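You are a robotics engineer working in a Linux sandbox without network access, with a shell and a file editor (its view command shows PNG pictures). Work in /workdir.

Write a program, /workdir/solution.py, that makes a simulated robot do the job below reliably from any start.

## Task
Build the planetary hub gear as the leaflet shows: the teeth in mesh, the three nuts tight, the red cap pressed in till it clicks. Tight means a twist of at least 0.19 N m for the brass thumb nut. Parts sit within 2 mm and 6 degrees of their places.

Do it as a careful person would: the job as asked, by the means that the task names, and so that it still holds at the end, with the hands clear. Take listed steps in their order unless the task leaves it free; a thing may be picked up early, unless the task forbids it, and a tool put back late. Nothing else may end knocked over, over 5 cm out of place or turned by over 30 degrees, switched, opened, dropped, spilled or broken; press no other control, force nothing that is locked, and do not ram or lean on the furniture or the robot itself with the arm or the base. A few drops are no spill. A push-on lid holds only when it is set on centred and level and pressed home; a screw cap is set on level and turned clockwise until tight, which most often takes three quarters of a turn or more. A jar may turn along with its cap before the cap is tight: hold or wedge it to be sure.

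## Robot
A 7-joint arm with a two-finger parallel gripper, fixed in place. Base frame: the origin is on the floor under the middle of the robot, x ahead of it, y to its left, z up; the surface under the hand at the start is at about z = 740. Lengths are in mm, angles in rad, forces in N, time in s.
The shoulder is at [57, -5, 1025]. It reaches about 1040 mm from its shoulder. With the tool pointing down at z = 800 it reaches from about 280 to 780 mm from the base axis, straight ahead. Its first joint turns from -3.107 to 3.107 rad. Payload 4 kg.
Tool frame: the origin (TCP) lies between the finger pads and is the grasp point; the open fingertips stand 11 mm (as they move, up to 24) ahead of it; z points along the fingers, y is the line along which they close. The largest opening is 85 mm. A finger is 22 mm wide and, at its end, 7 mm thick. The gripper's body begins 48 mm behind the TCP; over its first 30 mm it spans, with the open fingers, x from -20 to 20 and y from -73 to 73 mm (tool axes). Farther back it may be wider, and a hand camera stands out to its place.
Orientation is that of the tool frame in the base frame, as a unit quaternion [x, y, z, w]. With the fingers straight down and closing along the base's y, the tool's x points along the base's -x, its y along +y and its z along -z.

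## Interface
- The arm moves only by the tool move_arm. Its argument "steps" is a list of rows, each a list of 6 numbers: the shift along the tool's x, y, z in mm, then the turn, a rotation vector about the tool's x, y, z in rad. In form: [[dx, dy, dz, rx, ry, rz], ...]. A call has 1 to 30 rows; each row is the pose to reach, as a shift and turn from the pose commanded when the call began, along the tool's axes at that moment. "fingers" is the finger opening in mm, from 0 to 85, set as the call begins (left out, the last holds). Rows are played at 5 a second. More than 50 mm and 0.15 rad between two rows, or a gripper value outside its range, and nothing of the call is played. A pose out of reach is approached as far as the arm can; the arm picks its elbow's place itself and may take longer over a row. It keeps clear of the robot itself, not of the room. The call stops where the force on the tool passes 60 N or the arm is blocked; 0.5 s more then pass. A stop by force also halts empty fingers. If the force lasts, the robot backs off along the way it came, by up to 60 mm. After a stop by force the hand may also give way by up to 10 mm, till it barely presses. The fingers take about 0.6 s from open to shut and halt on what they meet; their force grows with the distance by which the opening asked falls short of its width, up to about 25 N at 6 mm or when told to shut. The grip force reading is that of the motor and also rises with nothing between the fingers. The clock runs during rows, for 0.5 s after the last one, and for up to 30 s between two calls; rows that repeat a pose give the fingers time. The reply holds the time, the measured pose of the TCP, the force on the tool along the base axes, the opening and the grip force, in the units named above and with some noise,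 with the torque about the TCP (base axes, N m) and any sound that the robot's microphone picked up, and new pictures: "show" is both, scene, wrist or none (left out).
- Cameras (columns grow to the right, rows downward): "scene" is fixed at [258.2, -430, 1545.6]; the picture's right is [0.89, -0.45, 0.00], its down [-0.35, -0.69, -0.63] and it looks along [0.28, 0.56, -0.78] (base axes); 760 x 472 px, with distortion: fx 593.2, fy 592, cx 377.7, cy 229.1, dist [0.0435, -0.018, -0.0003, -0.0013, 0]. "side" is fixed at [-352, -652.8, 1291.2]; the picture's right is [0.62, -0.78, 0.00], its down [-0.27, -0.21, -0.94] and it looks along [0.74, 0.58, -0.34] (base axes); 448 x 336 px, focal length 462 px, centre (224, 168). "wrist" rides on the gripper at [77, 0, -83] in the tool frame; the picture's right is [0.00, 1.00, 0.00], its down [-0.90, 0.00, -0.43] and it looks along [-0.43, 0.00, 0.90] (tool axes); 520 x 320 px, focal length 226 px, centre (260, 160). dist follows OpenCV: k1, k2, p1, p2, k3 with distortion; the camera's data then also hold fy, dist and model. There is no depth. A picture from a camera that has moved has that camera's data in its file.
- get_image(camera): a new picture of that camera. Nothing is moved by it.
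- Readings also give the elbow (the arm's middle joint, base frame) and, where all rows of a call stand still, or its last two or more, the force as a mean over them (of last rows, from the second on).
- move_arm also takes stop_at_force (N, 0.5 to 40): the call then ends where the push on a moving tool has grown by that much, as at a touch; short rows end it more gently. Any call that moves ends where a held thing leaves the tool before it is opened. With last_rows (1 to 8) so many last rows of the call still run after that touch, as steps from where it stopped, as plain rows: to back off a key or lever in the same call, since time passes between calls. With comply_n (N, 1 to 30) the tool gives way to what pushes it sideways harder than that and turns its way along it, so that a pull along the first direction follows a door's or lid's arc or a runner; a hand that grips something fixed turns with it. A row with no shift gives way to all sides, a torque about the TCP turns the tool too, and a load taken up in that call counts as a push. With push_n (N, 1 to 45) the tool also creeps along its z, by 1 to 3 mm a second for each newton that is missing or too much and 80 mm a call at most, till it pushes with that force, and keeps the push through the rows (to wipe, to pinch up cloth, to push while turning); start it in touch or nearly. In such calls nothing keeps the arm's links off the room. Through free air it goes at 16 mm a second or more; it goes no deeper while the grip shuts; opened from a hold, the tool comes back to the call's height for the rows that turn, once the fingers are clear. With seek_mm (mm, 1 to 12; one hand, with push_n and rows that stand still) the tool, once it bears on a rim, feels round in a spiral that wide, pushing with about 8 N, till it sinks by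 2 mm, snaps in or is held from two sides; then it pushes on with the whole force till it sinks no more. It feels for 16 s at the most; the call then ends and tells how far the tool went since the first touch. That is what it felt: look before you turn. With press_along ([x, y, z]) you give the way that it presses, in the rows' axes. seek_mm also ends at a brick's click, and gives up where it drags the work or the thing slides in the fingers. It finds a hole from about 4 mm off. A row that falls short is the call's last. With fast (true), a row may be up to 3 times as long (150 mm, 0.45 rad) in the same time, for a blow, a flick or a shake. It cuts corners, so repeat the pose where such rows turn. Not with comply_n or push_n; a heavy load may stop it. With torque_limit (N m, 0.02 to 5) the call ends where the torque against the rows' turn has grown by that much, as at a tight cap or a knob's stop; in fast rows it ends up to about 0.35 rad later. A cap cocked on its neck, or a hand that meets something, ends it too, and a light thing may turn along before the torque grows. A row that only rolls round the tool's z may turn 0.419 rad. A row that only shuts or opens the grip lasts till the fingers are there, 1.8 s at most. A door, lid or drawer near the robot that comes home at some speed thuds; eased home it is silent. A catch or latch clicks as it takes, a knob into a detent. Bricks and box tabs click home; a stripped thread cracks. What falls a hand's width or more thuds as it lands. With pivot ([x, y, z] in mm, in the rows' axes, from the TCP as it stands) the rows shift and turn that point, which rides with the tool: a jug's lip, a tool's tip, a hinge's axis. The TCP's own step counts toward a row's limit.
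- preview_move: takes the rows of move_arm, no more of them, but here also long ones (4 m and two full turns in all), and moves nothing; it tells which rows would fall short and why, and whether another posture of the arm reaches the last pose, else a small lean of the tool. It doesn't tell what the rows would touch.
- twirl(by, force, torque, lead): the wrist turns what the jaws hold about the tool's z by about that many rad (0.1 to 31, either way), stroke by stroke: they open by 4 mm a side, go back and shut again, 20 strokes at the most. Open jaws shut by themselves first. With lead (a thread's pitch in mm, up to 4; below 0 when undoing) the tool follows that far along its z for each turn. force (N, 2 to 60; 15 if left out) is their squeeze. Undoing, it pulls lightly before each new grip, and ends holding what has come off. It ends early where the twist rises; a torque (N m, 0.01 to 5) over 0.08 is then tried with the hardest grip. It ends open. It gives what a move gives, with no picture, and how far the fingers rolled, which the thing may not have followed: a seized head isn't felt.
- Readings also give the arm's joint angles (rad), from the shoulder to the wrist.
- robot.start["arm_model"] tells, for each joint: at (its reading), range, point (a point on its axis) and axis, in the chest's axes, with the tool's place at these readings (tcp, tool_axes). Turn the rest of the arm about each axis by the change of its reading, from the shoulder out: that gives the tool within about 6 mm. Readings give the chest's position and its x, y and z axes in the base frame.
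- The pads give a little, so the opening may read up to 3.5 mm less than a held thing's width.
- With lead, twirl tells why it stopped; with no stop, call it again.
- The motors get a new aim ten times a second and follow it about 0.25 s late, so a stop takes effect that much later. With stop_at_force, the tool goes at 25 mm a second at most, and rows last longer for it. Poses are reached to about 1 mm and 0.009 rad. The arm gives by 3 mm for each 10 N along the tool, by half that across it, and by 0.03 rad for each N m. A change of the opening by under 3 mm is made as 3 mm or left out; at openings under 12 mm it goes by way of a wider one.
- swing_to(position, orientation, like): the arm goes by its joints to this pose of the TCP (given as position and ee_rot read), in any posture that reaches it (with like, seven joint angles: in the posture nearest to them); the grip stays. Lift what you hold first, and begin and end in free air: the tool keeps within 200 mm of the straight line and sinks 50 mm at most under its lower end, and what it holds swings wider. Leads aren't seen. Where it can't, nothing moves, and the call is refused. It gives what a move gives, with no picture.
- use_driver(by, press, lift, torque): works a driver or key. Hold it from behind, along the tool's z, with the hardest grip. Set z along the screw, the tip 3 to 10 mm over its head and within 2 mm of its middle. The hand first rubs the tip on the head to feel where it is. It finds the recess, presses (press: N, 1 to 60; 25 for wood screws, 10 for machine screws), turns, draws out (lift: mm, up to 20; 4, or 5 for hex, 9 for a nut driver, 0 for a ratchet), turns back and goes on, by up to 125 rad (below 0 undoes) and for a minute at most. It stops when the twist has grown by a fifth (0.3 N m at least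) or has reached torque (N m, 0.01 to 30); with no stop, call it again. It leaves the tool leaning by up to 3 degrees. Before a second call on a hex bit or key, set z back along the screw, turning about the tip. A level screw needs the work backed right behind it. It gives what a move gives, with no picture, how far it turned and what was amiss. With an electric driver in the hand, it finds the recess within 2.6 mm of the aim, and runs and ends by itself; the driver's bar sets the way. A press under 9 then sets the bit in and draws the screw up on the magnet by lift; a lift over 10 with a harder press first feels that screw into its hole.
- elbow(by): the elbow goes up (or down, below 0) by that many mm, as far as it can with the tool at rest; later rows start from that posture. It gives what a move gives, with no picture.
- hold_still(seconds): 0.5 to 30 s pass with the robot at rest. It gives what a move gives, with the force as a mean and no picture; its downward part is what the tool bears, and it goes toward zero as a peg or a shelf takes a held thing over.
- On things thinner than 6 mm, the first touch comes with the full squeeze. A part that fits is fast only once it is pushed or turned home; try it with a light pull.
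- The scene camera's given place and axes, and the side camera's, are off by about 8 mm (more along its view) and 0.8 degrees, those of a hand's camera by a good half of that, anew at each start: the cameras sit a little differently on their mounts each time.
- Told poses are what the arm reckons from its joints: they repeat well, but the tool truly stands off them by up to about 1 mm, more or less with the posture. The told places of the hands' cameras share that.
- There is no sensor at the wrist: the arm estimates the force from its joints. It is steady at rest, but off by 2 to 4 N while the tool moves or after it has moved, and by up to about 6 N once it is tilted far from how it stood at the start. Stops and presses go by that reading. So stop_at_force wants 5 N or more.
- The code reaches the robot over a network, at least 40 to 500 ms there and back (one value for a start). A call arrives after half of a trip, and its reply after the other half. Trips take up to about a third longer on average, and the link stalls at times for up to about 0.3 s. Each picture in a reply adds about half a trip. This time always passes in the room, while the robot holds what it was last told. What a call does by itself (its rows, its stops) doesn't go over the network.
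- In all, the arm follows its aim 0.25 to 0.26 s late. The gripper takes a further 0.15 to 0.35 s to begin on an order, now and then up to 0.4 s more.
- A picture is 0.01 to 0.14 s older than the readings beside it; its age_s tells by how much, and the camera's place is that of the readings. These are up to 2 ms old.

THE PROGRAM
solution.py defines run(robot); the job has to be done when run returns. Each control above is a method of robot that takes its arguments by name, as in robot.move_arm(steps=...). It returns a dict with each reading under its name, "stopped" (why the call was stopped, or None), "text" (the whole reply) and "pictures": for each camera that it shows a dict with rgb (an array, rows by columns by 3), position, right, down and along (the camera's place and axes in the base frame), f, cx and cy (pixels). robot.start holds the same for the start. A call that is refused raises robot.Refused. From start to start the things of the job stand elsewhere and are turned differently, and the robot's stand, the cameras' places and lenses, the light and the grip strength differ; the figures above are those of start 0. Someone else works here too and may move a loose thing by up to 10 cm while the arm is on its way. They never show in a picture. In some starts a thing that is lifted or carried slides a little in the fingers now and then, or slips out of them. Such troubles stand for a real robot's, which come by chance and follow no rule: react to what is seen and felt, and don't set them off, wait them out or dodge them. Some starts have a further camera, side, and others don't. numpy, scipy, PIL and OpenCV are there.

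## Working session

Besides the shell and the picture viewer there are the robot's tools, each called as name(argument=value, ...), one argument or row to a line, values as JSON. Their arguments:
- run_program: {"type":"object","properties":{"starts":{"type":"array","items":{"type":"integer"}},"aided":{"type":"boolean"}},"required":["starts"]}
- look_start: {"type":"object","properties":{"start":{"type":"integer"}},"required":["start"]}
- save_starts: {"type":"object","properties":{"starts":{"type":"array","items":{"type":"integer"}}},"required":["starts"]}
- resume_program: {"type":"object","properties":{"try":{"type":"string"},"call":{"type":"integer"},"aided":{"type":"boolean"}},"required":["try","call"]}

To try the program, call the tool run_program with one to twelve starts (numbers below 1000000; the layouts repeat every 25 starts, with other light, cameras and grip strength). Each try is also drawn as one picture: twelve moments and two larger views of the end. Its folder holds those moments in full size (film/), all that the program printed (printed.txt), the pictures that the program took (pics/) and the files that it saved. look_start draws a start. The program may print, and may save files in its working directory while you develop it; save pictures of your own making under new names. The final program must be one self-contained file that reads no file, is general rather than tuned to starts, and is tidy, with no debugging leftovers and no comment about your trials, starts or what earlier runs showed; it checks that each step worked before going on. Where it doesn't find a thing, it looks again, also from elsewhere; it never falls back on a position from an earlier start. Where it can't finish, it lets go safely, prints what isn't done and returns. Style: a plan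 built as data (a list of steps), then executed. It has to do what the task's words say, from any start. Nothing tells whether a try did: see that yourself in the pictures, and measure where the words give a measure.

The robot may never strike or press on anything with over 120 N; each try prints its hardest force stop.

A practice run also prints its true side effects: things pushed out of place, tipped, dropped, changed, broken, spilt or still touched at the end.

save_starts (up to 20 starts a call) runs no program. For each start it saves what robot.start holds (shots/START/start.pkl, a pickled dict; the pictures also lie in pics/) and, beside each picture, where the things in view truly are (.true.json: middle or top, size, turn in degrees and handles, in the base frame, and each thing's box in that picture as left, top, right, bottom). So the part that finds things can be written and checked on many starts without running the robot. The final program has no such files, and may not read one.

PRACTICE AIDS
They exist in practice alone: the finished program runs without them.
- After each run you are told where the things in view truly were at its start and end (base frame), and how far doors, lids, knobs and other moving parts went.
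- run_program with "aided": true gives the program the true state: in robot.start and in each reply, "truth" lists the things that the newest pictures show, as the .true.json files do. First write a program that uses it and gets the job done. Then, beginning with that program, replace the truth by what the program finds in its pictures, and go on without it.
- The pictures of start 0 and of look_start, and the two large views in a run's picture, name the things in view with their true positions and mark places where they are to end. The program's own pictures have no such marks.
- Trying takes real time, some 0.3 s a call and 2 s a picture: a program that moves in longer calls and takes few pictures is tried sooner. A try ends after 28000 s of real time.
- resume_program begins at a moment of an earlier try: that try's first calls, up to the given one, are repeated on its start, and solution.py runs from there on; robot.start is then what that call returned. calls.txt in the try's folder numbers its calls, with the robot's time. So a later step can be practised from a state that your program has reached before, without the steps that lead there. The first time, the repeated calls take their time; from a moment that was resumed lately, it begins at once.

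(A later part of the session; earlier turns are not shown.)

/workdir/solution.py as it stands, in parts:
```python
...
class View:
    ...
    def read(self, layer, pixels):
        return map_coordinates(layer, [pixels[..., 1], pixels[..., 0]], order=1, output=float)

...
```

```bash
cd /workdir; cat mk.sh; ./mk.sh final; cp solution.py solution_final_v11.py; cp -r src src_v11; grep -n "trace\|_keep\|inject" solution.py; awk '{ if (length($0) > m) m = length($0) } END { print m, NR }' solution.py; python3 -c "import ast;ast.parse(open('solution.py').read())"; diff solution_final_v10.py solution.py
```

```text
#!/bin/bash
cd /workdir; cat src/a_head.py src/b_see.py src/b_outline.py src/c_arm.py src/d_parts.py src/e_scene.py src/f_hand.py src/g_job.py > solution.py
if [ "$1" = final ]; then sed -i '/^ *trace(/d' solution.py; else cat src/z_dev.py "$@" >> solution.py; fi
python3 -c "import ast;ast.parse(open('/workdir/solution.py').read())"; wc -l solution.py; date
1952 solution.py
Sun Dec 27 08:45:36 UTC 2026
128 1952
965a966,969
>     def droop(self):
>         """How far the ring's free side may hang down, unless an upright hand has it squarely by its teeth."""
>         return 35.0 * (self.thing.kind is RING and (self.grip.pose.lean != 0 or not self.thing.measured))
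> 
992c996,997
<         return max(self.floor + top + 24, self.hold_pose(np.zeros(2), top, 0.0).place[2] if self.held else 0)
---
>         loaded = self.hold_pose(np.zeros(2), top + self.held.droop(), 0.0).place[2] if self.held else 0
>         return max(self.floor + top + 24, loaded)
997c1002,1003
<         bodies = np.vstack([pose.hand(self.arm.gap), (*xy, np.hypot(kind.radius, kind.height / 2), self.floor + base)])
---
>         part = (*xy, np.hypot(kind.radius, kind.height / 2), self.floor + base - self.held.droop())
>         bodies = np.vstack([pose.hand(self.arm.gap), part])
1260a1267,1268
>             if kind is RING and thing.measured:     # it holds best with a tooth in the middle of the inner finger
>                 yaw += wrap(thing.turn + np.pi / 2 - yaw, 2 * np.pi / kind.teeth)
1267c1275
<                         cost += 25 * (lean > 0 and thing.measured and kind is not WASHER)
---
>                         cost += 25 * (lean > 0 and (thing.measured or kind is RING) and kind is not WASHER)
1342c1350,1351
<         if arm.feel(arm.pose.place[2] + by, 15.0 + np.clip(arm.reply["contact_force"][2], 0, 25), 5.0) and self.held:
---
>         height = max(arm.pose.place[2], arm.place[2]) + by
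>         if arm.feel(height, 15.0 + np.clip(arm.reply["contact_force"][2], 0, 25), 5.0) and self.held:
1386a1396
>         self.mark(spot, self.held.thing.kind.radius + 5, False)
1393d1402
<         self.mark(spot, thing.kind.radius + 5, False)
1691c1700
<         self.lower_in(self.seat("ring"), yaw, FLOOR_Z + 4, RING.seat, 2.5)      # the inner finger lands on the carrier first
---
>         self.lower_in(self.seat("ring"), yaw, FLOOR_Z + 4, RING.seat, 3.4)      # the inner finger lands on the carrier first
```

run_program(
  starts=[424,425,426,427,429,432,437,438,443,447],
)

```text
start 424: the program ran to its end; ended at 1347 s after 616 calls; force stops 0; side effects: none; picture: runs/043_start424/film.png
truly, at the start (base frame, mm): planet carrier middle [594.0, 328.0, 768.0], turned -12.0 degrees; black ring gear middle [669.0, 599.0, 749.0], turned -9.0 degrees; planet pin middle [461.0, 529.0, 766.0], turned -89.0 degrees; planet gear middle [460.0, 339.0, 752.0], turned 97.0 degrees; planet pin middle [462.0, 485.0, 766.0], turned -89.0 degrees; planet gear middle [372.0, 196.0, 752.0], turned 105.0 degrees; planet pin middle [463.0, 441.0, 766.0], turned -89.0 degrees; planet gear middle [551.0, -32.0, 752.0], turned 6.0 degrees; bronze thrust washer middle [515.0, 197.0, 756.0], turned -83.0 degrees; bronze thrust washer middle [521.0, 151.0, 756.0], turned -83.0 degrees; bronze thrust washer middle [526.0, 106.0, 756.0], turned -83.0 degrees; bronze thrust washer middle [532.0, 60.0, 756.0], turned -83.0 degrees; sun gear middle [488.0, -33.0, 752.0], turned -5.0 degrees; blue carrier cover middle [377.0, 652.0, 749.0], turned 131.0 degrees; brass thumb nut middle [786.0, 1.0, 751.0], turned -154.0 degrees; brass thumb nut middle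 [760.0, 259.0, 751.0], turned -63.0 degrees
truly, at the end (base frame, mm): planet carrier middle [594.0, 328.0, 768.0], turned -12.0 degrees; black ring gear middle [594.0, 328.0, 761.0], turned -9.0 degrees; planet pin middle [601.0, 361.0, 765.0], turned -107.0 degrees; planet gear middle [562.0, 318.0, 769.0], turned 85.0 degrees; planet pin middle [562.0, 318.0, 765.0], turned -115.0 degrees; planet gear middle [601.0, 362.0, 769.0], turned 109.0 degrees; planet pin middle [619.0, 306.0, 765.0], turned -102.0 degrees; planet gear middle [619.0, 306.0, 769.0], turned 38.0 degrees; bronze thrust washer middle [562.0, 318.0, 756.0], turned -47.0 degrees; bronze thrust washer middle [601.0, 361.0, 756.0], turned -83.0 degrees; bronze thrust washer middle [619.0, 305.0, 756.0], turned -59.0 degrees; bronze thrust washer middle [594.0, 328.0, 756.0], turned -48.0 degrees; sun gear middle [594.0, 328.0, 769.0], turned 39.0 degrees; blue carrier cover middle [594.0, 329.0, 791.0], turned 108.0 degrees; brass thumb nut middle [566.0, 353.0, 799.0], turned -153.0 degrees; brass thumb nut middle [586.0, 292.0, 799.0], turned -78.0 degrees
While trying to put the cover on: a move ended early (stopped in row 4: the held thing left the tool; the commanded pose is now the measured one)
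While trying to start nut 1 on its stud: a move ended early (stopped in row 3: the held thing left the tool; the commanded pose is now the measured one)
While trying to start nut 3 on its stud: the nut slipped in the fingers
The hub gear is built.

start 425: the program ran to its end; ended at 1229 s after 536 calls; force stops 0; side effects: none; picture: runs/043_start425/film.png
truly, at the start (base frame, mm): planet carrier middle [511.0, 132.0, 768.0], turned -166.0 degrees; black ring gear middle [698.0, 246.0, 749.0], turned 121.0 degrees; planet pin middle [528.0, 345.0, 766.0], turned -94.0 degrees; planet gear middle [641.0, -91.0, 752.0], turned 18.0 degrees; planet pin middle [526.0, 301.0, 766.0], turned -94.0 degrees; planet gear middle [396.0, -101.0, 752.0], turned 76.0 degrees; planet pin middle [523.0, 258.0, 766.0], turned -94.0 degrees; planet gear middle [749.0, 79.0, 752.0], turned -56.0 degrees; bronze thrust washer middle [552.0, -5.0, 756.0], turned -97.0 degrees; bronze thrust washer middle [547.0, -51.0, 756.0], turned -97.0 degrees; bronze thrust washer middle [541.0, -96.0, 756.0], turned -97.0 degrees; bronze thrust washer middle [535.0, -142.0, 756.0], turned -97.0 degrees; sun gear middle [460.0, -47.0, 752.0], turned -65.0 degrees; blue carrier cover middle [538.0, 534.0, 749.0], turned 93.0 degrees; brass thumb nut middle [366.0, 42.0, 751.0], turned -156.0 degrees; brass thumb nut middle [611.0, -243.0, 751.0], turned -176.0 degrees
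truly, at the end (base frame, mm): planet carrier middle [510.0, 133.0, 768.0], turned -167.0 degrees; black ring gear middle [510.0, 134.0, 761.0], turned 109.0 degrees; planet pin middle [518.0, 101.0, 765.0], turned -119.0 degrees; planet gear middle [534.0, 157.0, 769.0], turned 45.0 degrees; planet pin middle [477.0, 143.0, 765.0], turned -105.0 degrees; planet gear middle [477.0, 143.0, 769.0], turned 117.0 degrees; planet pin middle [534.0, 157.0, 765.0], turned -101.0 degrees; planet gear middle [518.0, 101.0, 769.0], turned 167.0 degrees; bronze thrust washer middle [534.0, 157.0, 756.0], turned -75.0 degrees; bronze thrust washer middle [477.0, 142.0, 756.0], turned -41.0 degrees; bronze thrust washer middle [510.0, 133.0, 756.0], turned -77.0 degrees; bronze thrust washer middle [518.0, 100.0, 756.0], turned -75.0 degrees; sun gear middle [510.0, 133.0, 769.0], turned -47.0 degrees; blue carrier cover middle [510.0, 134.0, 791.0], turned 74.0 degrees; brass thumb nut middle [483.0, 108.0, 799.0], turned 179.0 degrees; brass thumb nut middle [545.0, 123.0, 799.0], turned -167.0 degrees
While trying to put the cover on: a move ended early (stopped in row 7: the held thing left the tool; the commanded pose is now the measured one)
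While trying to press the cap in: a move ended early (stopped in row 11: the held thing left the tool; the commanded pose is now the measured one)
The hub gear is built.

start 426: the program ran to its end; ended at 1437 s after 509 calls; force stops 0; side effects: none; picture: runs/043_start426/film.png
truly, at the start (base frame, mm): planet carrier middle [658.0, 232.0, 768.0], turned 34.0 degrees; black ring gear middle [721.0, 420.0, 749.0], turned -90.0 degrees; planet pin middle [545.0, 467.0, 766.0], turned -76.0 degrees; planet gear middle [656.0, -33.0, 752.0], turned 15.0 degrees; planet pin middle [556.0, 424.0, 766.0], turned -76.0 degrees; planet gear middle [592.0, 45.0, 752.0], turned -96.0 degrees; planet pin middle [567.0, 382.0, 766.0], turned -76.0 degrees; planet gear middle [758.0, -23.0, 752.0], turned 170.0 degrees; bronze thrust washer middle [525.0, 86.0, 756.0], turned -90.0 degrees; bronze thrust washer middle [525.0, 40.0, 756.0], turned -90.0 degrees; bronze thrust washer middle [525.0, -6.0, 756.0], turned -90.0 degrees; bronze thrust washer middle [525.0, -52.0, 756.0], turned -90.0 degrees; sun gear middle [688.0, 58.0, 752.0], turned 153.0 degrees; blue carrier cover middle [544.0, 623.0, 749.0], turned -58.0 degrees; brass thumb nut middle [488.0, 218.0, 751.0], turned 48.0 degrees; brass thumb nut middle [421.0, 136.0, 751.0], turned -109.0 degrees
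truly, at the end (base frame, mm): planet carrier middle [658.0, 231.0, 768.0], turned 34.0 degrees; black ring gear middle [658.0, 232.0, 761.0], turned -148.0 degrees; planet pin middle [692.0, 234.0, 765.0], turned -96.0 degrees; planet gear middle [644.0, 201.0, 769.0], turned 47.0 degrees; planet pin middle [639.0, 260.0, 765.0], turned -92.0 degrees; planet gear middle [640.0, 260.0, 769.0], turned -72.0 degrees; planet pin middle [643.0, 201.0, 765.0], turned -89.0 degrees; planet gear middle [692.0, 234.0, 769.0], turned -144.0 degrees; bronze thrust washer middle [643.0, 201.0, 756.0], turned -92.0 degrees; bronze thrust washer middle [692.0, 234.0, 756.0], turned -68.0 degrees; bronze thrust washer middle [639.0, 260.0, 756.0], turned -69.0 degrees; bronze thrust washer middle [658.0, 232.0, 756.0], turned -67.0 degrees; sun gear middle [658.0, 232.0, 769.0], turned -171.0 degrees; blue carrier cover middle [658.0, 232.0, 791.0], turned -87.0 degrees; brass thumb nut middle [621.0, 229.0, 799.0], turned 15.0 degrees; brass thumb nut middle [674.0, 265.0, 799.0], turned -133.0 degrees
The hub gear is built.

start 427: the program ran to its end; ended at 1310 s after 566 calls; force stops 0; side effects: none; picture: runs/043_start427/film.png
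truly, at the start (base frame, mm): planet carrier middle [454.0, 164.0, 768.0], turned 16.0 degrees; black ring gear middle [740.0, 342.0, 749.0], turned 128.0 degrees; planet pin middle [556.0, 394.0, 766.0], turned -119.0 degrees; planet gear middle [761.0, -45.0, 752.0], turned -129.0 degrees; planet pin middle [534.0, 355.0, 766.0], turned -119.0 degrees; planet gear middle [646.0, 78.0, 752.0], turned -174.0 degrees; planet pin middle [513.0, 317.0, 766.0], turned -119.0 degrees; planet gear middle [678.0, -159.0, 752.0], turned -177.0 degrees; bronze thrust washer middle [609.0, 9.0, 756.0], turned -100.0 degrees; bronze thrust washer middle [601.0, -36.0, 756.0], turned -100.0 degrees; bronze thrust washer middle [592.0, -82.0, 756.0], turned -100.0 degrees; bronze thrust washer middle [584.0, -127.0, 756.0], turned -100.0 degrees; sun gear middle [723.0, 159.0, 752.0], turned -146.0 degrees; blue carrier cover middle [693.0, 539.0, 749.0], turned 86.0 degrees; brass thumb nut middle [521.0, -76.0, 751.0], turned 81.0 degrees; brass thumb nut middle [514.0, -139.0, 751.0], turned -96.0 degrees
truly, at the end (base frame, mm): planet carrier middle [455.0, 165.0, 768.0], turned 16.0 degrees; black ring gear middle [454.0, 165.0, 761.0], turned -166.0 degrees; planet pin middle [487.0, 157.0, 765.0], turned -170.0 degrees; planet gear middle [445.0, 197.0, 769.0], turned -92.0 degrees; planet pin middle [431.0, 140.0, 765.0], turned -117.0 degrees; planet gear middle [487.0, 157.0, 769.0], turned -166.0 degrees; planet pin middle [445.0, 197.0, 765.0], turned -116.0 degrees; planet gear middle [431.0, 141.0, 769.0], turned -141.0 degrees; sun gear middle [455.0, 165.0, 769.0], turned -155.0 degrees; blue carrier cover middle [455.0, 165.0, 791.0], turned 15.0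 degrees; brass thumb nut middle [465.0, 129.0, 799.0], turned 77.0 degrees; brass thumb nut middle [419.0, 174.0, 799.0], turned -79.0 degrees; brass thumb nut middle [480.0, 191.0, 799.0], turned -170.0 degrees; red hub cap middle [455.0, 165.0, 803.0], turned -43.0 degrees; pin block middle [535.0, 356.0, 749.0], turned -119.0 degrees; washer board middle [596.0, -59.0, 747.0], turned -100.0 degrees
While trying to mesh the sun with the planets: a move ended early (stopped in row 6: the held thing left the tool; the commanded pose is now the measured one)
The hub gear is built.

start 429: the program ran to its end; ended at 1400 s after 570 calls; force stops 0; side effects: none; picture: runs/043_start429/film.png
truly, at the start (base frame, mm): planet carrier middle [602.0, 274.0, 768.0], turned -88.0 degrees; black ring gear middle [645.0, 515.0, 749.0], turned 91.0 degrees; planet pin middle [489.0, 507.0, 766.0], turned -61.0 degrees; planet gear middle [334.0, 81.0, 752.0], turned -107.0 degrees; planet pin middle [511.0, 468.0, 766.0], turned -61.0 degrees; planet gear middle [631.0, 401.0, 752.0], turned -179.0 degrees; planet pin middle [532.0, 430.0, 766.0], turned -61.0 degrees; planet gear middle [755.0, 0.0, 752.0], turned 126.0 degrees; bronze thrust washer middle [520.0, 156.0, 756.0], turned -84.0 degrees; bronze thrust washer middle [525.0, 110.0, 756.0], turned -84.0 degrees; bronze thrust washer middle [529.0, 65.0, 756.0], turned -84.0 degrees; bronze thrust washer middle [533.0, 19.0, 756.0], turned -84.0 degrees; sun gear middle [607.0, 13.0, 752.0], turned 59.0 degrees; blue carrier cover middle [703.0, 678.0, 749.0], turned -160.0 degrees; brass thumb nut middle [715.0, -71.0, 751.0], turned -41.0 degrees; brass thumb nut middle [452.0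, 23.0, 751.0], turned -10.0 degrees
truly, at the end (base frame, mm): planet carrier middle [601.0, 275.0, 768.0], turned -88.0 degrees; black ring gear middle [602.0, 275.0, 761.0], turned 24.0 degrees; planet pin middle [635.0, 276.0, 765.0], turned -77.0 degrees; planet gear middle [635.0, 276.0, 769.0], turned 5.0 degrees; planet pin middle [584.0, 304.0, 765.0], turned -75.0 degrees; planet gear middle [584.0, 304.0, 769.0], turned 172.0 degrees; planet pin middle [585.0, 245.0, 765.0], turned -77.0 degrees; planet gear middle [585.0, 246.0, 769.0], turned 148.0 degrees; bronze thrust washer middle [635.0, 276.0, 756.0], turned -60.0 degrees; bronze thrust washer middle [584.0, 304.0, 756.0], turned -62.0 degrees; bronze thrust washer middle [585.0, 245.0, 756.0], turned -97.0 degrees; bronze thrust washer middle [601.0, 275.0, 756.0], turned -62.0 degrees; sun gear middle [602.0, 275.0, 769.0], turned 88.0 degrees; blue carrier cover middle [601.0, 275.0, 791.0], turned 150.0 degrees; brass thumb nut middle [619.0, 308.0, 799.0], turned -40.0 degrees; brass thumb nut middle [621.0, 243.0, 799.0], turned -24.0 degrees
The hub gear is built.

start 432: the program ran to its end; ended at 1287 s after 557 calls; force stops 0; side effects: none; picture: runs/043_start432/film.png
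truly, at the start (base frame, mm): planet carrier middle [663.0, 339.0, 768.0], turned -90.0 degrees; black ring gear middle [730.0, 518.0, 749.0], turned 105.0 degrees; planet pin middle [540.0, 562.0, 766.0], turned -78.0 degrees; planet gear middle [672.0, 1.0, 752.0], turned -81.0 degrees; planet pin middle [550.0, 519.0, 766.0], turned -78.0 degrees; planet gear middle [791.0, 173.0, 752.0], turned 29.0 degrees; planet pin middle [559.0, 476.0, 766.0], turned -78.0 degrees; planet gear middle [683.0, 220.0, 752.0], turned 80.0 degrees; bronze thrust washer middle [554.0, 211.0, 756.0], turned -90.0 degrees; bronze thrust washer middle [554.0, 165.0, 756.0], turned -90.0 degrees; bronze thrust washer middle [554.0, 119.0, 756.0], turned -90.0 degrees; bronze thrust washer middle [554.0, 73.0, 756.0], turned -90.0 degrees; sun gear middle [784.0, 2.0, 752.0], turned -135.0 degrees; blue carrier cover middle [554.0, 684.0, 749.0], turned 66.0 degrees; brass thumb nut middle [472.0, 359.0, 751.0], turned -175.0 degrees; brass thumb nut middle [526.0, 396.0, 751.0], turned -55.0 degrees
truly, at the end (base frame, mm): planet carrier middle [644.0, 328.0, 768.0], turned -92.0 degrees; black ring gear middle [644.0, 329.0, 761.0], turned 21.0 degrees; planet gear middle [628.0, 358.0, 769.0], turned -45.0 degrees; planet gear middle [627.0, 300.0, 769.0], turned 50.0 degrees; planet pin middle [627.0, 299.0, 765.0], turned -100.0 degrees; planet gear middle [678.0, 327.0, 769.0], turned 75.0 degrees; bronze thrust washer middle [678.0, 327.0, 756.0], turned -21.0 degrees; bronze thrust washer middle [628.0, 358.0, 756.0], turned -56.0 degrees; bronze thrust washer middle [644.0, 328.0, 756.0], turned -67.0 degrees; bronze thrust washer middle [626.0, 300.0, 756.0],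 turned -102.0 degrees; sun gear middle [644.0, 328.0, 769.0], turned -97.0 degrees; blue carrier cover middle [645.0, 328.0, 791.0], turned 28.0 degrees; brass thumb nut middle [662.0, 295.0, 799.0], turned 140.0 degrees; brass thumb nut middle [663.0, 360.0, 799.0], turned -90.0 degrees; brass thumb nut middle [607.0, 329.0, 799.0], turned 27.0 degrees; red hub cap middle [645.0, 328.0, 803.0], turned 146.0 degrees
The hub gear is built.

start 437: the program ran to its end; ended at 1422 s after 626 calls; force stops 0; side effects: none; picture: runs/043_start437/film.png
truly, at the start (base frame, mm): planet carrier middle [465.0, 318.0, 768.0], turned 21.0 degrees; black ring gear middle [721.0, 413.0, 749.0], turned -5.0 degrees; planet pin middle [564.0, 545.0, 766.0], turned -78.0 degrees; planet gear middle [656.0, 27.0, 752.0], turned -91.0 degrees; planet pin middle [573.0, 502.0, 766.0], turned -78.0 degrees; planet gear middle [691.0, -35.0, 752.0], turned -19.0 degrees; planet pin middle [582.0, 459.0, 766.0], turned -78.0 degrees; planet gear middle [627.0, 134.0, 752.0], turned 31.0 degrees; bronze thrust washer middle [507.0, 169.0, 756.0], turned -91.0 degrees; bronze thrust washer middle [506.0, 123.0, 756.0], turned -91.0 degrees; bronze thrust washer middle [506.0, 77.0, 756.0], turned -91.0 degrees; bronze thrust washer middle [505.0, 31.0, 756.0], turned -91.0 degrees; sun gear middle [711.0, 170.0, 752.0], turned -133.0 degrees; blue carrier cover middle [544.0, 709.0, 749.0], turned 49.0 degrees; brass thumb nut middle [835.0, 10.0, 751.0], turned 118.0 degrees; brass thumb nut middle [672.0, 252.0, 751.0], turned 107.0 degrees
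truly, at the end (base frame, mm): planet carrier middle [464.0, 318.0, 768.0], turned 21.0 degrees; black ring gear middle [464.0, 319.0, 761.0], turned 41.0 degrees; planet pin middle [452.0, 350.0, 765.0], turned -81.0 degrees; planet gear middle [497.0, 313.0, 769.0], turned -71.0 degrees; planet pin middle [442.0, 292.0, 765.0], turned -88.0 degrees; planet gear middle [442.0, 292.0, 769.0], turned 24.0 degrees; planet pin middle [497.0, 313.0, 765.0], turned -85.0 degrees; planet gear middle [452.0, 350.0, 769.0], turned 72.0 degrees; bronze thrust washer middle [497.0, 312.0, 756.0], turned -35.0 degrees; bronze thrust washer middle [464.0, 318.0, 756.0], turned -69.0 degrees; bronze thrust washer middle [442.0, 292.0, 756.0], turned -57.0 degrees; bronze thrust washer middle [452.0, 350.0, 756.0], turned -44.0 degrees; sun gear middle [464.0, 318.0, 769.0], turned -112.0 degrees; blue carrier cover middle [463.0, 318.0, 791.0], turned 20.0 degrees; brass thumb nut middle [477.0, 283.0, 799.0], turned 118.0 degrees; brass thumb nut middle [427.0, 324.0, 799.0], turned 97.0 degrees
The hub gear is built.

start 438: the program ran to its end; ended at 1431 s after 624 calls; force stops 0; side effects: none; picture: runs/043_start438/film.png
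truly, at the start (base frame, mm): planet carrier middle [730.0, 192.0, 768.0], turned -10.0 degrees; black ring gear middle [793.0, 444.0, 749.0], turned 161.0 degrees; planet pin middle [437.0, 284.0, 766.0], turned -68.0 degrees; planet gear middle [520.0, 91.0, 752.0], turned -148.0 degrees; planet pin middle [454.0, 243.0, 766.0], turned -68.0 degrees; planet gear middle [547.0, -288.0, 752.0], turned 103.0 degrees; planet pin middle [470.0, 203.0, 766.0], turned -68.0 degrees; planet gear middle [687.0, -187.0, 752.0], turned 38.0 degrees; bronze thrust washer middle [725.0, 44.0, 756.0], turned -116.0 degrees; bronze thrust washer middle [705.0, 3.0, 756.0], turned -116.0 degrees; bronze thrust washer middle [685.0, -38.0, 756.0], turned -116.0 degrees; bronze thrust washer middle [665.0, -80.0, 756.0], turned -116.0 degrees; sun gear middle [728.0, -273.0, 752.0], turned -11.0 degrees; blue carrier cover middle [421.0, 452.0, 749.0], turned 76.0 degrees; brass thumb nut middle [446.0, 23.0, 751.0], turned -76.0 degrees; brass thumb nut middle [582.0, 139.0, 751.0], turned -144.0 degrees
truly, at the end (base frame, mm): planet carrier middle [698.0, 182.0, 768.0], turned -11.0 degrees; black ring gear middle [698.0, 182.0, 761.0], turned -172.0 degrees; planet gear middle [666.0, 171.0, 769.0], turned -155.0 degrees; planet gear middle [704.0, 215.0, 769.0], turned 157.0 degrees; planet gear middle [724.0, 160.0, 769.0], turned 62.0 degrees; sun gear middle [698.0, 182.0, 769.0], turned 12.0 degrees; blue carrier cover middle [698.0, 182.0, 791.0], turned -11.0 degrees; brass thumb nut middle [691.0, 146.0, 799.0], turned 49.0 degrees; brass thumb nut middle [670.0, 206.0, 799.0], turned -171.0 degrees; brass thumb nut middle [733.0, 194.0, 799.0], turned -2.0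 degrees; red hub cap middle [698.0, 182.0, 803.0], turned -61.0 degrees; pin block middle [453.0, 243.0, 749.0], turned -68.0 degrees; washer board middle [695.0, -18.0, 747.0], turned -116.0 degrees
While trying to lay the ring gear on the carrier: a move ended early (stopped in row 7: the held thing left the tool; the commanded pose is now the measured one)
While trying to start nut 3 on its stud: a move ended early (stopped in row 6: the held thing left the tool; the commanded pose is now the measured one)
The hub gear is built.

start 443: the program ran to its end; ended at 1467 s after 543 calls; force stops 0; side effects: none; picture: runs/043_start443/film.png
truly, at the start (base frame, mm): planet carrier middle [690.0, 292.0, 768.0], turned 98.0 degrees; black ring gear middle [657.0, 450.0, 749.0], turned -90.0 degrees; planet pin middle [484.0, 428.0, 766.0], turned -109.0 degrees; planet gear middle [535.0, -158.0, 752.0], turned 60.0 degrees; planet pin middle [469.0, 386.0, 766.0], turned -109.0 degrees; planet gear middle [605.0, 170.0, 752.0], turned 91.0 degrees; planet pin middle [455.0, 345.0, 766.0], turned -109.0 degrees; planet gear middle [727.0, -113.0, 752.0], turned -140.0 degrees; bronze thrust washer middle [525.0, 218.0, 756.0], turned -86.0 degrees; bronze thrust washer middle [528.0, 172.0, 756.0], turned -86.0 degrees; bronze thrust washer middle [531.0, 126.0, 756.0], turned -86.0 degrees; bronze thrust washer middle [534.0, 80.0, 756.0], turned -86.0 degrees; sun gear middle [382.0, 137.0, 752.0], turned 166.0 degrees; blue carrier cover middle [799.0, 584.0, 749.0], turned 98.0 degrees; brass thumb nut middle [457.0, -21.0, 751.0], turned -18.0 degrees; brass thumb nut middle [606.0, -20.0, 751.0], turned -175.0 degrees
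truly, at the end (base frame, mm): planet carrier middle [663.0, 280.0, 768.0], turned 101.0 degrees; black ring gear middle [663.0, 280.0, 761.0], turned -23.0 degrees; planet gear middle [630.0, 274.0, 769.0], turned 84.0 degrees; planet gear middle [685.0, 255.0, 769.0], turned 85.0 degrees; planet pin middle [674.0, 312.0, 765.0], turned -128.0 degrees; planet gear middle [674.0, 312.0, 769.0], turned -130.0 degrees; bronze thrust washer middle [674.0, 312.0, 756.0], turned -87.0 degrees; bronze thrust washer middle [630.0, 273.0, 756.0], turned -52.0 degrees; bronze thrust washer middle [663.0, 280.0, 756.0], turned -52.0 degrees; bronze thrust washer middle [686.0, 255.0, 756.0], turned -64.0 degrees; sun gear middle [663.0, 280.0, 769.0], turned 174.0 degrees; blue carrier cover middle [662.0, 281.0, 791.0], turned 101.0 degrees; brass thumb nut middle [699.0, 287.0, 799.0], turned -18.0 degrees; brass thumb nut middle [651.0, 245.0, 799.0], turned -176.0 degrees; brass thumb nut middle [639.0, 308.0, 799.0], turned -100.0 degrees; red hub cap middle [662.0, 281.0, 803.0], turned -97.0 degrees
While trying to mesh planet 1 with the ring: a move ended early (stopped in row 1: the held thing left the tool; the commanded pose is now the measured one)
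The hub gear is built.

start 447: the program ran to its end; ended at 1406 s after 547 calls; force stops 0; side effects: none; picture: runs/043_start447/film.png
truly, at the start (base frame, mm): planet carrier middle [600.0, 337.0, 768.0], turned -90.0 degrees; black ring gear middle [700.0, 508.0, 749.0], turned -80.0 degrees; planet pin middle [416.0, 482.0, 766.0], turned -65.0 degrees; planet gear middle [374.0, 205.0, 752.0], turned -33.0 degrees; planet pin middle [435.0, 442.0, 766.0], turned -65.0 degrees; planet gear middle [594.0, 208.0, 752.0], turned -15.0 degrees; planet pin middle [454.0, 403.0, 766.0], turned -65.0 degrees; planet gear middle [452.0, 125.0, 752.0], turned -108.0 degrees; bronze thrust washer middle [525.0, 186.0, 756.0], turned -90.0 degrees; bronze thrust washer middle [525.0, 140.0, 756.0], turned -90.0 degrees; bronze thrust washer middle [525.0, 94.0, 756.0], turned -90.0 degrees; bronze thrust washer middle [525.0, 48.0, 756.0], turned -90.0 degrees; sun gear middle [888.0, 17.0, 752.0], turned 26.0 degrees; blue carrier cover middle [540.0, 668.0, 749.0], turned -30.0 degrees; brass thumb nut middle [663.0, -17.0, 751.0], turned -23.0 degrees; brass thumb nut middle [449.0, 283.0, 751.0], turned -132.0 degrees
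truly, at the end (base frame, mm): planet carrier middle [600.0, 337.0, 768.0], turned -90.0 degrees; black ring gear middle [600.0, 337.0, 761.0], turned -139.0 degrees; planet pin middle [634.0, 337.0, 765.0], turned -85.0 degrees; planet gear middle [583.0, 308.0, 769.0], turned -42.0 degrees; planet pin middle [583.0, 366.0, 765.0], turned -79.0 degrees; planet gear middle [583.0, 366.0, 769.0], turned 6.0 degrees; planet pin middle [583.0, 308.0, 765.0], turned -67.0 degrees; planet gear middle [634.0, 337.0, 769.0], turned -89.0 degrees; bronze thrust washer middle [583.0, 366.0, 756.0], turned -56.0 degrees; bronze thrust washer middle [634.0, 337.0, 756.0], turned -22.0 degrees; bronze thrust washer middle [600.0, 337.0, 756.0], turned -57.0 degrees; bronze thrust washer middle [583.0, 308.0, 756.0], turned -102.0 degrees; sun gear middle [600.0, 337.0, 769.0], turned 51.0 degrees; blue carrier cover middle [600.0, 337.0, 791.0], turned -90.0 degrees; brass thumb nut middle [563.0, 337.0, 799.0], turned -19.0 degrees; brass thumb nut middle [618.0, 304.0, 799.0], turned -168.0 degrees
The hub gear is built.
```

```bash
cd /workdir; python3 - <<'E'
import glob
from PIL import Image, ImageDraw
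ds=sorted(glob.glob('runs/043_start*'))
W,H=520,320
m=Image.new('RGB',(W*4,H*3),'white')
for i,d in enumerate(ds):
    p=sorted(glob.glob(d+'/pics/*_wrist.png'))[-1]
    im=Image.open(p).convert('RGB'); ImageDraw.Draw(im).text((4,4),d[-8:]+' '+p.split('/')[-1],fill='yellow')
    m.paste(im,((i%4)*W,(i//4)*H))
m.save('/tmp/m43.png')
E
ls runs/043_start424 runs/043_start424/film; grep -n "carrier" solution.py | head -60
```

```text
runs/043_start424:
calls.txt
film
film.png
pics
printed.txt
solution.py

runs/043_start424/film:
00_0s.png
01_49s.png
02_93s.png
03_149s.png
04_210s.png
05_325s.png
06_450s.png
07_652s.png
08_773s.png
09_957s.png
10_1121s.png
11_1347s.png
19:# The carrier.
304:    "carrier": [("steel", (57, 12), None, 0.7), ("light", (59, 12), (67, 11), 0.2), ("steel", (20, 15), None, 0.5),
722:KINDS = {"carrier": CARRIER, "ring": RING, "pin": PIN, "washer": WASHER, "planet": PLANET, "sun": SUN,
801:        self.carrier, self.built = None, []
806:            return HOLES[index].centre(self.carrier)
807:        return STUDS[index].centre(self.carrier) if name == "nut" else self.carrier[:2].copy()
810:        if self.carrier is None:
812:        solids = CARRIER.solids(self.carrier[:2], 0)
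813:        solids += [(*stud.centre(self.carrier), *size) for stud in STUDS for size in ((PILLAR_R, PILLAR_Z), (3, STUD_Z))]
816:                solids += [(x, y, 6, top) for x, y, top in circle(self.carrier, RING_WALL_R, RING.seat + RING.height, 40)]
907:        for view in views if self.carrier is not None else []:
908:            view.hide_cylinder(self.carrier, CARRIER.radius - 4, self.floor, self.floor + RING.seat + RING.height)
909:            view.hide_cylinder(self.carrier, COVER.radius + 4, self.floor, self.build_top() + self.floor)
930:        places = sorted(zip(share[peaks], CELLS[peaks]), key=lambda place: -place[0])[:4] + [(0.05, self.carrier[:2])]
1123:        return list({s.part: None for s in PLAN if s.part != "carrier" and (s.part, s.index) not in self.built})
1167:        if earlier and norm(thing.xy - self.carrier[:2]) < 2 * CARRIER.radius:
1170:            score, middle, axis = fit_outline(views, colours, kind, self.carrier[:2], self.floor, solids)
1171:            if score > 0.7 and norm(middle[:2] - self.carrier[:2]) < DECK_R:
1262:        kind, heading = thing.kind, bearing(self.carrier if thing.needs_pinch() else thing.xy)
1358:            self.build_pictures[len(self.built)] = [(p, self.picture_from(p)) for p in self.look_round(self.carrier[:2], 80)]
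1419:        if not self.held or norm(arm.place[:2] - self.carrier[:2]) > DECK_R:
1447:# Views of the carrier: turn from its heading, height of the fingertips, and distances aside and back from it.
1454:    """The bare carrier's rough pose from its three dark holes."""
1463:        raise Trouble("the carrier's holes do not show")
1468:    """The camera's mount and the carrier's pose that best explain some views, and the misfit that is left."""
1472:        """The unknowns are the mount, the carrier's pose, and how much holes and deck seem swollen."""
1495:        self.carrier_lost, self.tight = False, []
1497:    # ------------------------------------------------------------ the carrier and the camera
1500:        """Finds how the camera truly sits on the hand, and the bench's height, from views of the carrier."""
1509:            raise Trouble("the views of the carrier do not agree")
1512:            raise Trouble("the carrier's post was not felt")
1513:        mount, carrier, misfit = fit_mount(views, poses, self.arm.mount, floor)
1515:            raise Trouble("the views of the carrier do not agree")
1516:        self.arm.mount, self.carrier, self.floor = mount, carrier, floor
1518:    def carrier_rims(self, built):
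1519:        """The edges that show the carrier's pose with some parts on it. A nut counts once it is tight."""
1527:        """Takes a picture of the build and brings the carrier's pose up to date.
1529:        A part that has just left the fingers may hide the carrier; otherwise the carrier has to show.
1540:            pose, share = fit_rims(view, self.carrier_rims([*self.built, *just_placed]), self.carrier, self.floor, reach, 0.01)
1541:            if share > (0.38 if norm((pose - self.carrier)[:2]) < 1.0 else 0.5):
1542:                self.carrier = pose
1546:        self.carrier_lost = True
1547:        raise Trouble("the carrier is not where it was")
1549:    def find_carrier_again(self):
1552:        pose, yaw = self.carrier, bearing(self.carrier)
1557:        pose, share = fit_turned(view, self.carrier_rims(self.built), pose, self.floor, 6)
1559:            raise Trouble("the carrier was not found again")
1560:        self.move_carrier(pose)
1561:        self.carrier_lost = False
1562:        self.draw_carrier_in()
1564:    def move_carrier(self, pose):
1565:        self.mark(self.carrier[:2], CARRIER.radius + 10, True)
1567:        self.carrier, self.build_pictures = pose, {}
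1569:    def draw_carrier_in(self):
1570:        """Slides the carrier by its post a little towards the robot if the hand cannot stand upright over all of it."""
1571:        arm, xy = self.arm, self.carrier[:2]
1572:        excess = max(norm(stud.centre(self.carrier) - SHOULDER[:2]) for stud in STUDS) - UPRIGHT_REACH
1585:        self.move_carrier(np.r_[arm.place[:2], self.carrier[2]])
1587:        self.travel(self.eye_pose(self.carrier[:2], bearing(xy), 0, 66, 40))
1588:        view, rims = arm.look(), self.carrier_rims(self.built)
```

View /tmp/m43.png

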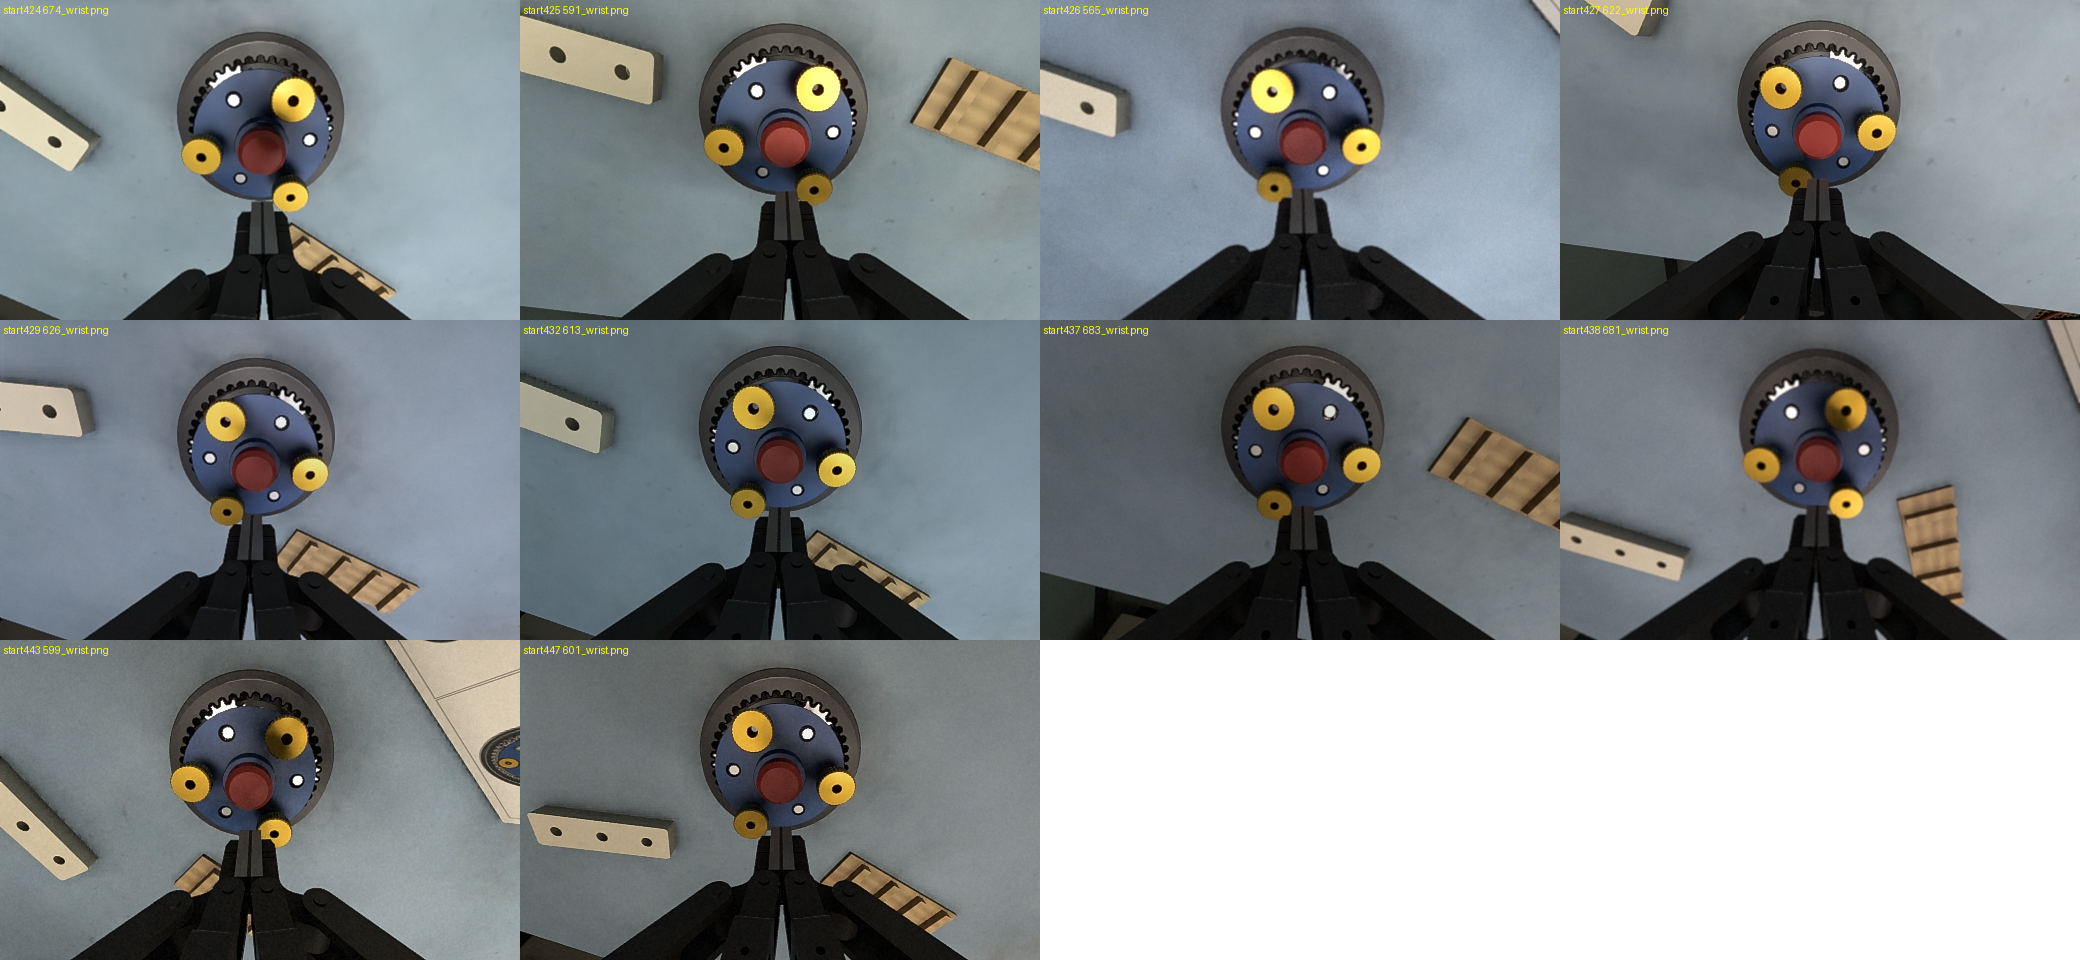

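```bash
cd /workdir; cmp solution.py runs/043_start424/solution.py && echo same; tail -12 runs/043_start426/calls.txt | cut -c1-260; for d in runs/043_start*; do echo "$d click:$(grep -ci click $d/calls.txt) thud:$(grep -ci thud $d/calls.txt) crack:$(grep -ci crack $d/calls.txt) twirl:$(grep -c twirl $d/calls.txt) left:$(grep -c 'left the tool' $d/calls.txt)"; done; grep twirl runs/043_start426/calls.txt | cut -c1-300; sed -n '/def tighten/,/^    def [a-z_]*cap/p' solution.py | head -120
```

```text
same
498 1414.1 s move_arm
499 1417.3 s move_arm
500 1418.9 s move_arm
501 1420.6 s move_arm
502 1422.4 s move_arm
503 1426.8 s move_arm
504 1428.7 s move_arm
505 1429.8 s move_arm
506 1431.9 s move_arm
507 1433.4 s move_arm
508 1434.5 s move_arm
509 1436.5 s move_arm
runs/043_start424 click:0 thud:0 crack:0 twirl:0 left:0
runs/043_start425 click:0 thud:0 crack:0 twirl:0 left:0
runs/043_start426 click:0 thud:0 crack:0 twirl:0 left:0
runs/043_start427 click:0 thud:0 crack:0 twirl:0 left:0
runs/043_start429 click:0 thud:0 crack:0 twirl:0 left:0
runs/043_start432 click:0 thud:0 crack:0 twirl:0 left:0
runs/043_start437 click:0 thud:0 crack:0 twirl:0 left:0
runs/043_start438 click:0 thud:0 crack:0 twirl:0 left:0
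runs/043_start443 click:0 thud:0 crack:0 twirl:0 left:0
runs/043_start447 click:0 thud:0 crack:0 twirl:0 left:0
    def tighten_nut(self, index):
        """Runs a nut down until a further turn brings it no lower, and ends with a slow stroke in the hardest grip."""
        self.look_at_build(self.seat("nut", index), self.work_yaw(self.seat("nut", index), NUT_TIPS), 25)
        slack = self.nut_slack(index)
        for _ in range(4):
            self.turn_nut(index, 2 * np.pi * max(slack / NUT_LEAD, 1.0), NUT.width - 3.5, 0.41)
            before, slack = slack, self.nut_slack(index)
            if slack < 1.5 and before - slack < 0.5 * NUT_LEAD:
                self.turn_nut(index, 1.2, 0.0, 0.045)
                self.tight.append(index)
                return
        raise Trouble("the nut does not come down on the cover")

    def fit_cap(self, _):
```

```bash
cd /workdir; sed -n '1775,1952p' solution.py
```

```text
        tooth, _ = self.sun_tooth(self.look_at_build(self.seat("sun"), yaw, 45))
        yaw = self.work_yaw(self.seat("sun"), SUN.seat, 4, tooth - self.held.turn, 2 * np.pi / SUN.teeth)
        height = self.lower_in(self.seat("sun"), yaw, POST_Z + 3, SUN.seat)
        self.confirm(self.let_go(height, 4), 0)

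    def cover_turn(self):
        """The held cover's turn from the hand's yaw. It is looked at anew, as it may swivel between the fingers."""
        yaw, (xy, base) = self.arm.pose.yaw, self.held_place(self.arm.pose)
        expected = np.r_[xy, yaw + self.held.turn]
        pose, share = fit_turned(self.arm.look(), COVER.rims + COVER_HOLES, expected, self.floor + base, swing=0.3)
        return pose[2] - yaw if share > 0.45 else self.held.turn

    def fit_cover(self, _):
        self.pick("cover")
        yaw = self.work_yaw(self.seat("cover"), STUD_Z, 6, self.carrier[2] - self.held.turn, THIRD)
        self.look_at_build(self.seat("cover"), yaw, 85)
        yaw += wrap(self.carrier[2] - self.cover_turn() - yaw, THIRD)
        height = self.lower_in(self.seat("cover"), yaw, STUD_Z, COVER.seat, 2.0)
        self.confirm(self.let_go(height), 0)

    def stroke_range(self, xy):
        """The lowest and highest yaw between which the hand can roll over a stud."""
        runs = [[]]
        for yaw in bearing(xy) + np.linspace(-2.5, 2.5, 26):
            if clearance([Pose(np.r_[xy, self.floor + NUT_TIPS + 24], yaw)], 32, self.leaflet) > 0:
                runs[-1].append(yaw)
            else:
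                runs.append([])
        widest = max(runs, key=len)
        if len(widest) < 5:
            raise Trouble("there is no room to turn the nut")
        return widest[0], widest[-1]

    def start_nut(self, index):
        """Sets a nut on its stud and turns it until a light pull no longer lifts it."""
        arm = self.arm
        self.pick("nut")
        low, high = self.stroke_range(self.seat("nut", index))
        yaw = np.clip(bearing(self.seat("nut", index)), min(low + 2.5, high), high)
        self.look_at_build(self.seat("nut", index), yaw)
        self.lower_in(self.seat("nut", index), yaw, STUD_Z, STUD_Z - 2.5, 1.7)
        for _ in range(3):
            arm.send([arm.pose.shifted(-1.3 * UP)])
            arm.roll(low - arm.pose.yaw)
            resting = arm.place[2]
            caught = arm.feel(resting + 5, 6.0, 1.0)
            self.check_hold()
            if caught:
                self.count_as_built(self.let_go(STUD_Z - 2, 7), index)
                return
            arm.roll(high - low)
            arm.feel(resting - 4, 6.0, 1.0)
        raise Trouble("the nut does not take on its thread")

    def nut_slack(self, index):
        """How far a nut stands above the height at which it bears on the cover."""
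        xy, top = self.seat("nut", index), NUT.seat + NUT.height
        slack = self.touch(xy, self.work_yaw(xy, top, 8), top, 8, 10) - top
        if slack < -2:
            raise Trouble("the nut is not on its stud")
        return slack

    def turn_nut(self, index, angle, opening, step):
        """Turns the fingers clockwise on a nut, stroke by stroke, by an angle or until it twice holds against them."""
        arm, xy, wide = self.arm, self.seat("nut", index), NUT.width + 7
        low, high = self.stroke_range(xy)
        first = np.clip(bearing(xy) + angle / 2, min(low + angle, high), high)
        self.travel(Pose(np.r_[xy, self.floor + NUT_TIPS + tip_length(NUT.width) + 16], first), fingers=wide)
        if arm.feel(arm.pose.place[2] - 16, 9.0, 4.0) and arm.pose.tips(wide) > self.floor + NUT_TIPS + 3:
            raise Trouble("the fingers do not get round the nut")
        stops = 0
        while angle > 0.2 and stops < 2:
            stopped = arm.roll(-min(angle, first - low), step, 3, fingers=opening, torque_limit=NUT_TWIST)
            angle, stops = angle - max(first - arm.pose.yaw, 0.1), (stops + 1) * stopped
            arm.roll(first - arm.pose.yaw if angle > 0.2 and stops < 2 else 0.0, wait=3, fingers=wide)

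    def tighten_nut(self, index):
        """Runs a nut down until a further turn brings it no lower, and ends with a slow stroke in the hardest grip."""
        self.look_at_build(self.seat("nut", index), self.work_yaw(self.seat("nut", index), NUT_TIPS), 25)
        slack = self.nut_slack(index)
        for _ in range(4):
            self.turn_nut(index, 2 * np.pi * max(slack / NUT_LEAD, 1.0), NUT.width - 3.5, 0.41)
            before, slack = slack, self.nut_slack(index)
            if slack < 1.5 and before - slack < 0.5 * NUT_LEAD:
                self.turn_nut(index, 1.2, 0.0, 0.045)
                self.tight.append(index)
                return
        raise Trouble("the nut does not come down on the cover")

    def fit_cap(self, _):
        """Lets the cap drop into the boss from just above its catch, then presses it home in one firm push."""
        arm, top, cap = self.arm, CAP.seat + CAP.height, self.left_near("cap", 0)
        if not cap or not self.seen_in_place("cap", 0):
            self.pick("cap")
            yaw = self.work_yaw(self.seat("cap"), CAP.seat, 3.5)
            self.look_at_build(self.seat("cap"), yaw)
            arm.sounds = []
            self.lower_in(self.seat("cap"), yaw, 62, CAP.seat + 3.5, 0.5)
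            cap = self.let_go(CAP.seat, 3.5)
        self.travel(Pose(np.r_[self.seat("cap"), self.floor + top + tip_length(0) + 7], arm.pose.yaw), fingers=0)
        for force in (16, 28, 40):
            arm.feel(self.floor + top + tip_length(0) - 5 - GIVE * force, force, 1.0)
            if any("snap" in sound or "click" in sound for sound in arm.sounds):
                self.confirm(cap, 0)
                return
        raise Trouble("the cap does not click home")

    # ------------------------------------------------------------ before and after

    def recover(self):
        """Gets back to a state from which a step can begin."""
        self.empty_hand()
        if self.carrier_lost:
            self.find_carrier_again()

    def withdraw(self):
        """Lets go of everything and takes the hand clear."""
        arm = self.arm
        for attempt in range(4):
            try:
                if attempt == 2 and self.held:
                    arm.feel(self.hold_pose(np.zeros(2), 0.0, 0.0).place[2], step=4.0)
                    self.let_go(0.0)
                self.empty_hand()
                arm.stay(fingers=max(arm.gap, 20))
                arm.go(arm.pose.at_height(max(arm.place[2], self.cruise_height() + 20)).drawn_back())
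                arm.go(arm.pose.shifted(60 * UP).drawn_back(480))
                return
            except (Trouble, arm.robot.Refused) as trouble:
                print(f"Withdrawing: {trouble}")


@dataclass
class Step:
    text: str
    part: str
    index: int
    action: Callable


PLAN = [
    Step("find the carrier", "carrier", 0, Job.place_carrier),
    Step("lay the ring gear on the carrier", "ring", 0, Job.fit_ring),
    *[Step(f"stand pin {k + 1} in its hole", "pin", k, Job.fit_pin) for k in range(3)],
    *[Step(f"slip washer {k + 1} on", "washer", k, Job.fit_washer) for k in range(4)],
    *[Step(f"mesh planet {k + 1} with the ring", "planet", k, Job.fit_planet) for k in range(3)],
    Step("mesh the sun with the planets", "sun", 0, Job.fit_sun),
    *[Step(f"make sure that pin {k + 1} is still in", "pin", k, Job.keep_pin) for k in range(3)],
    Step("put the cover on", "cover", 0, Job.fit_cover),
    *[step for k in range(3) for step in (Step(f"start nut {k + 1} on its stud", "nut", k, Job.start_nut),
                                          Step(f"tighten nut {k + 1}", "nut", k, Job.tighten_nut))],
    Step("press the cap in", "cap", 0, Job.fit_cap),
]
ATTEMPTS = 16


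def perform(job, step):
    """Tries a step until its checks pass; says whether they did."""
    for attempt in range(ATTEMPTS):
        try:
            if attempt:
                job.recover()
            if not job.fell_home(step.part, step.index):
                step.action(job, step.index)
            return True
        except (Trouble, job.arm.robot.Refused) as trouble:
            print(f"While trying to {step.text}: {trouble}")
    return False


def run(robot):
    job, steps_left = Job(robot), list(PLAN)
    try:
        while steps_left and perform(job, steps_left[0]):
            steps_left.pop(0)
    finally:
        job.withdraw()
        print("Not done: " + "; ".join(step.text for step in steps_left) if steps_left else "The hub gear is built.")
```

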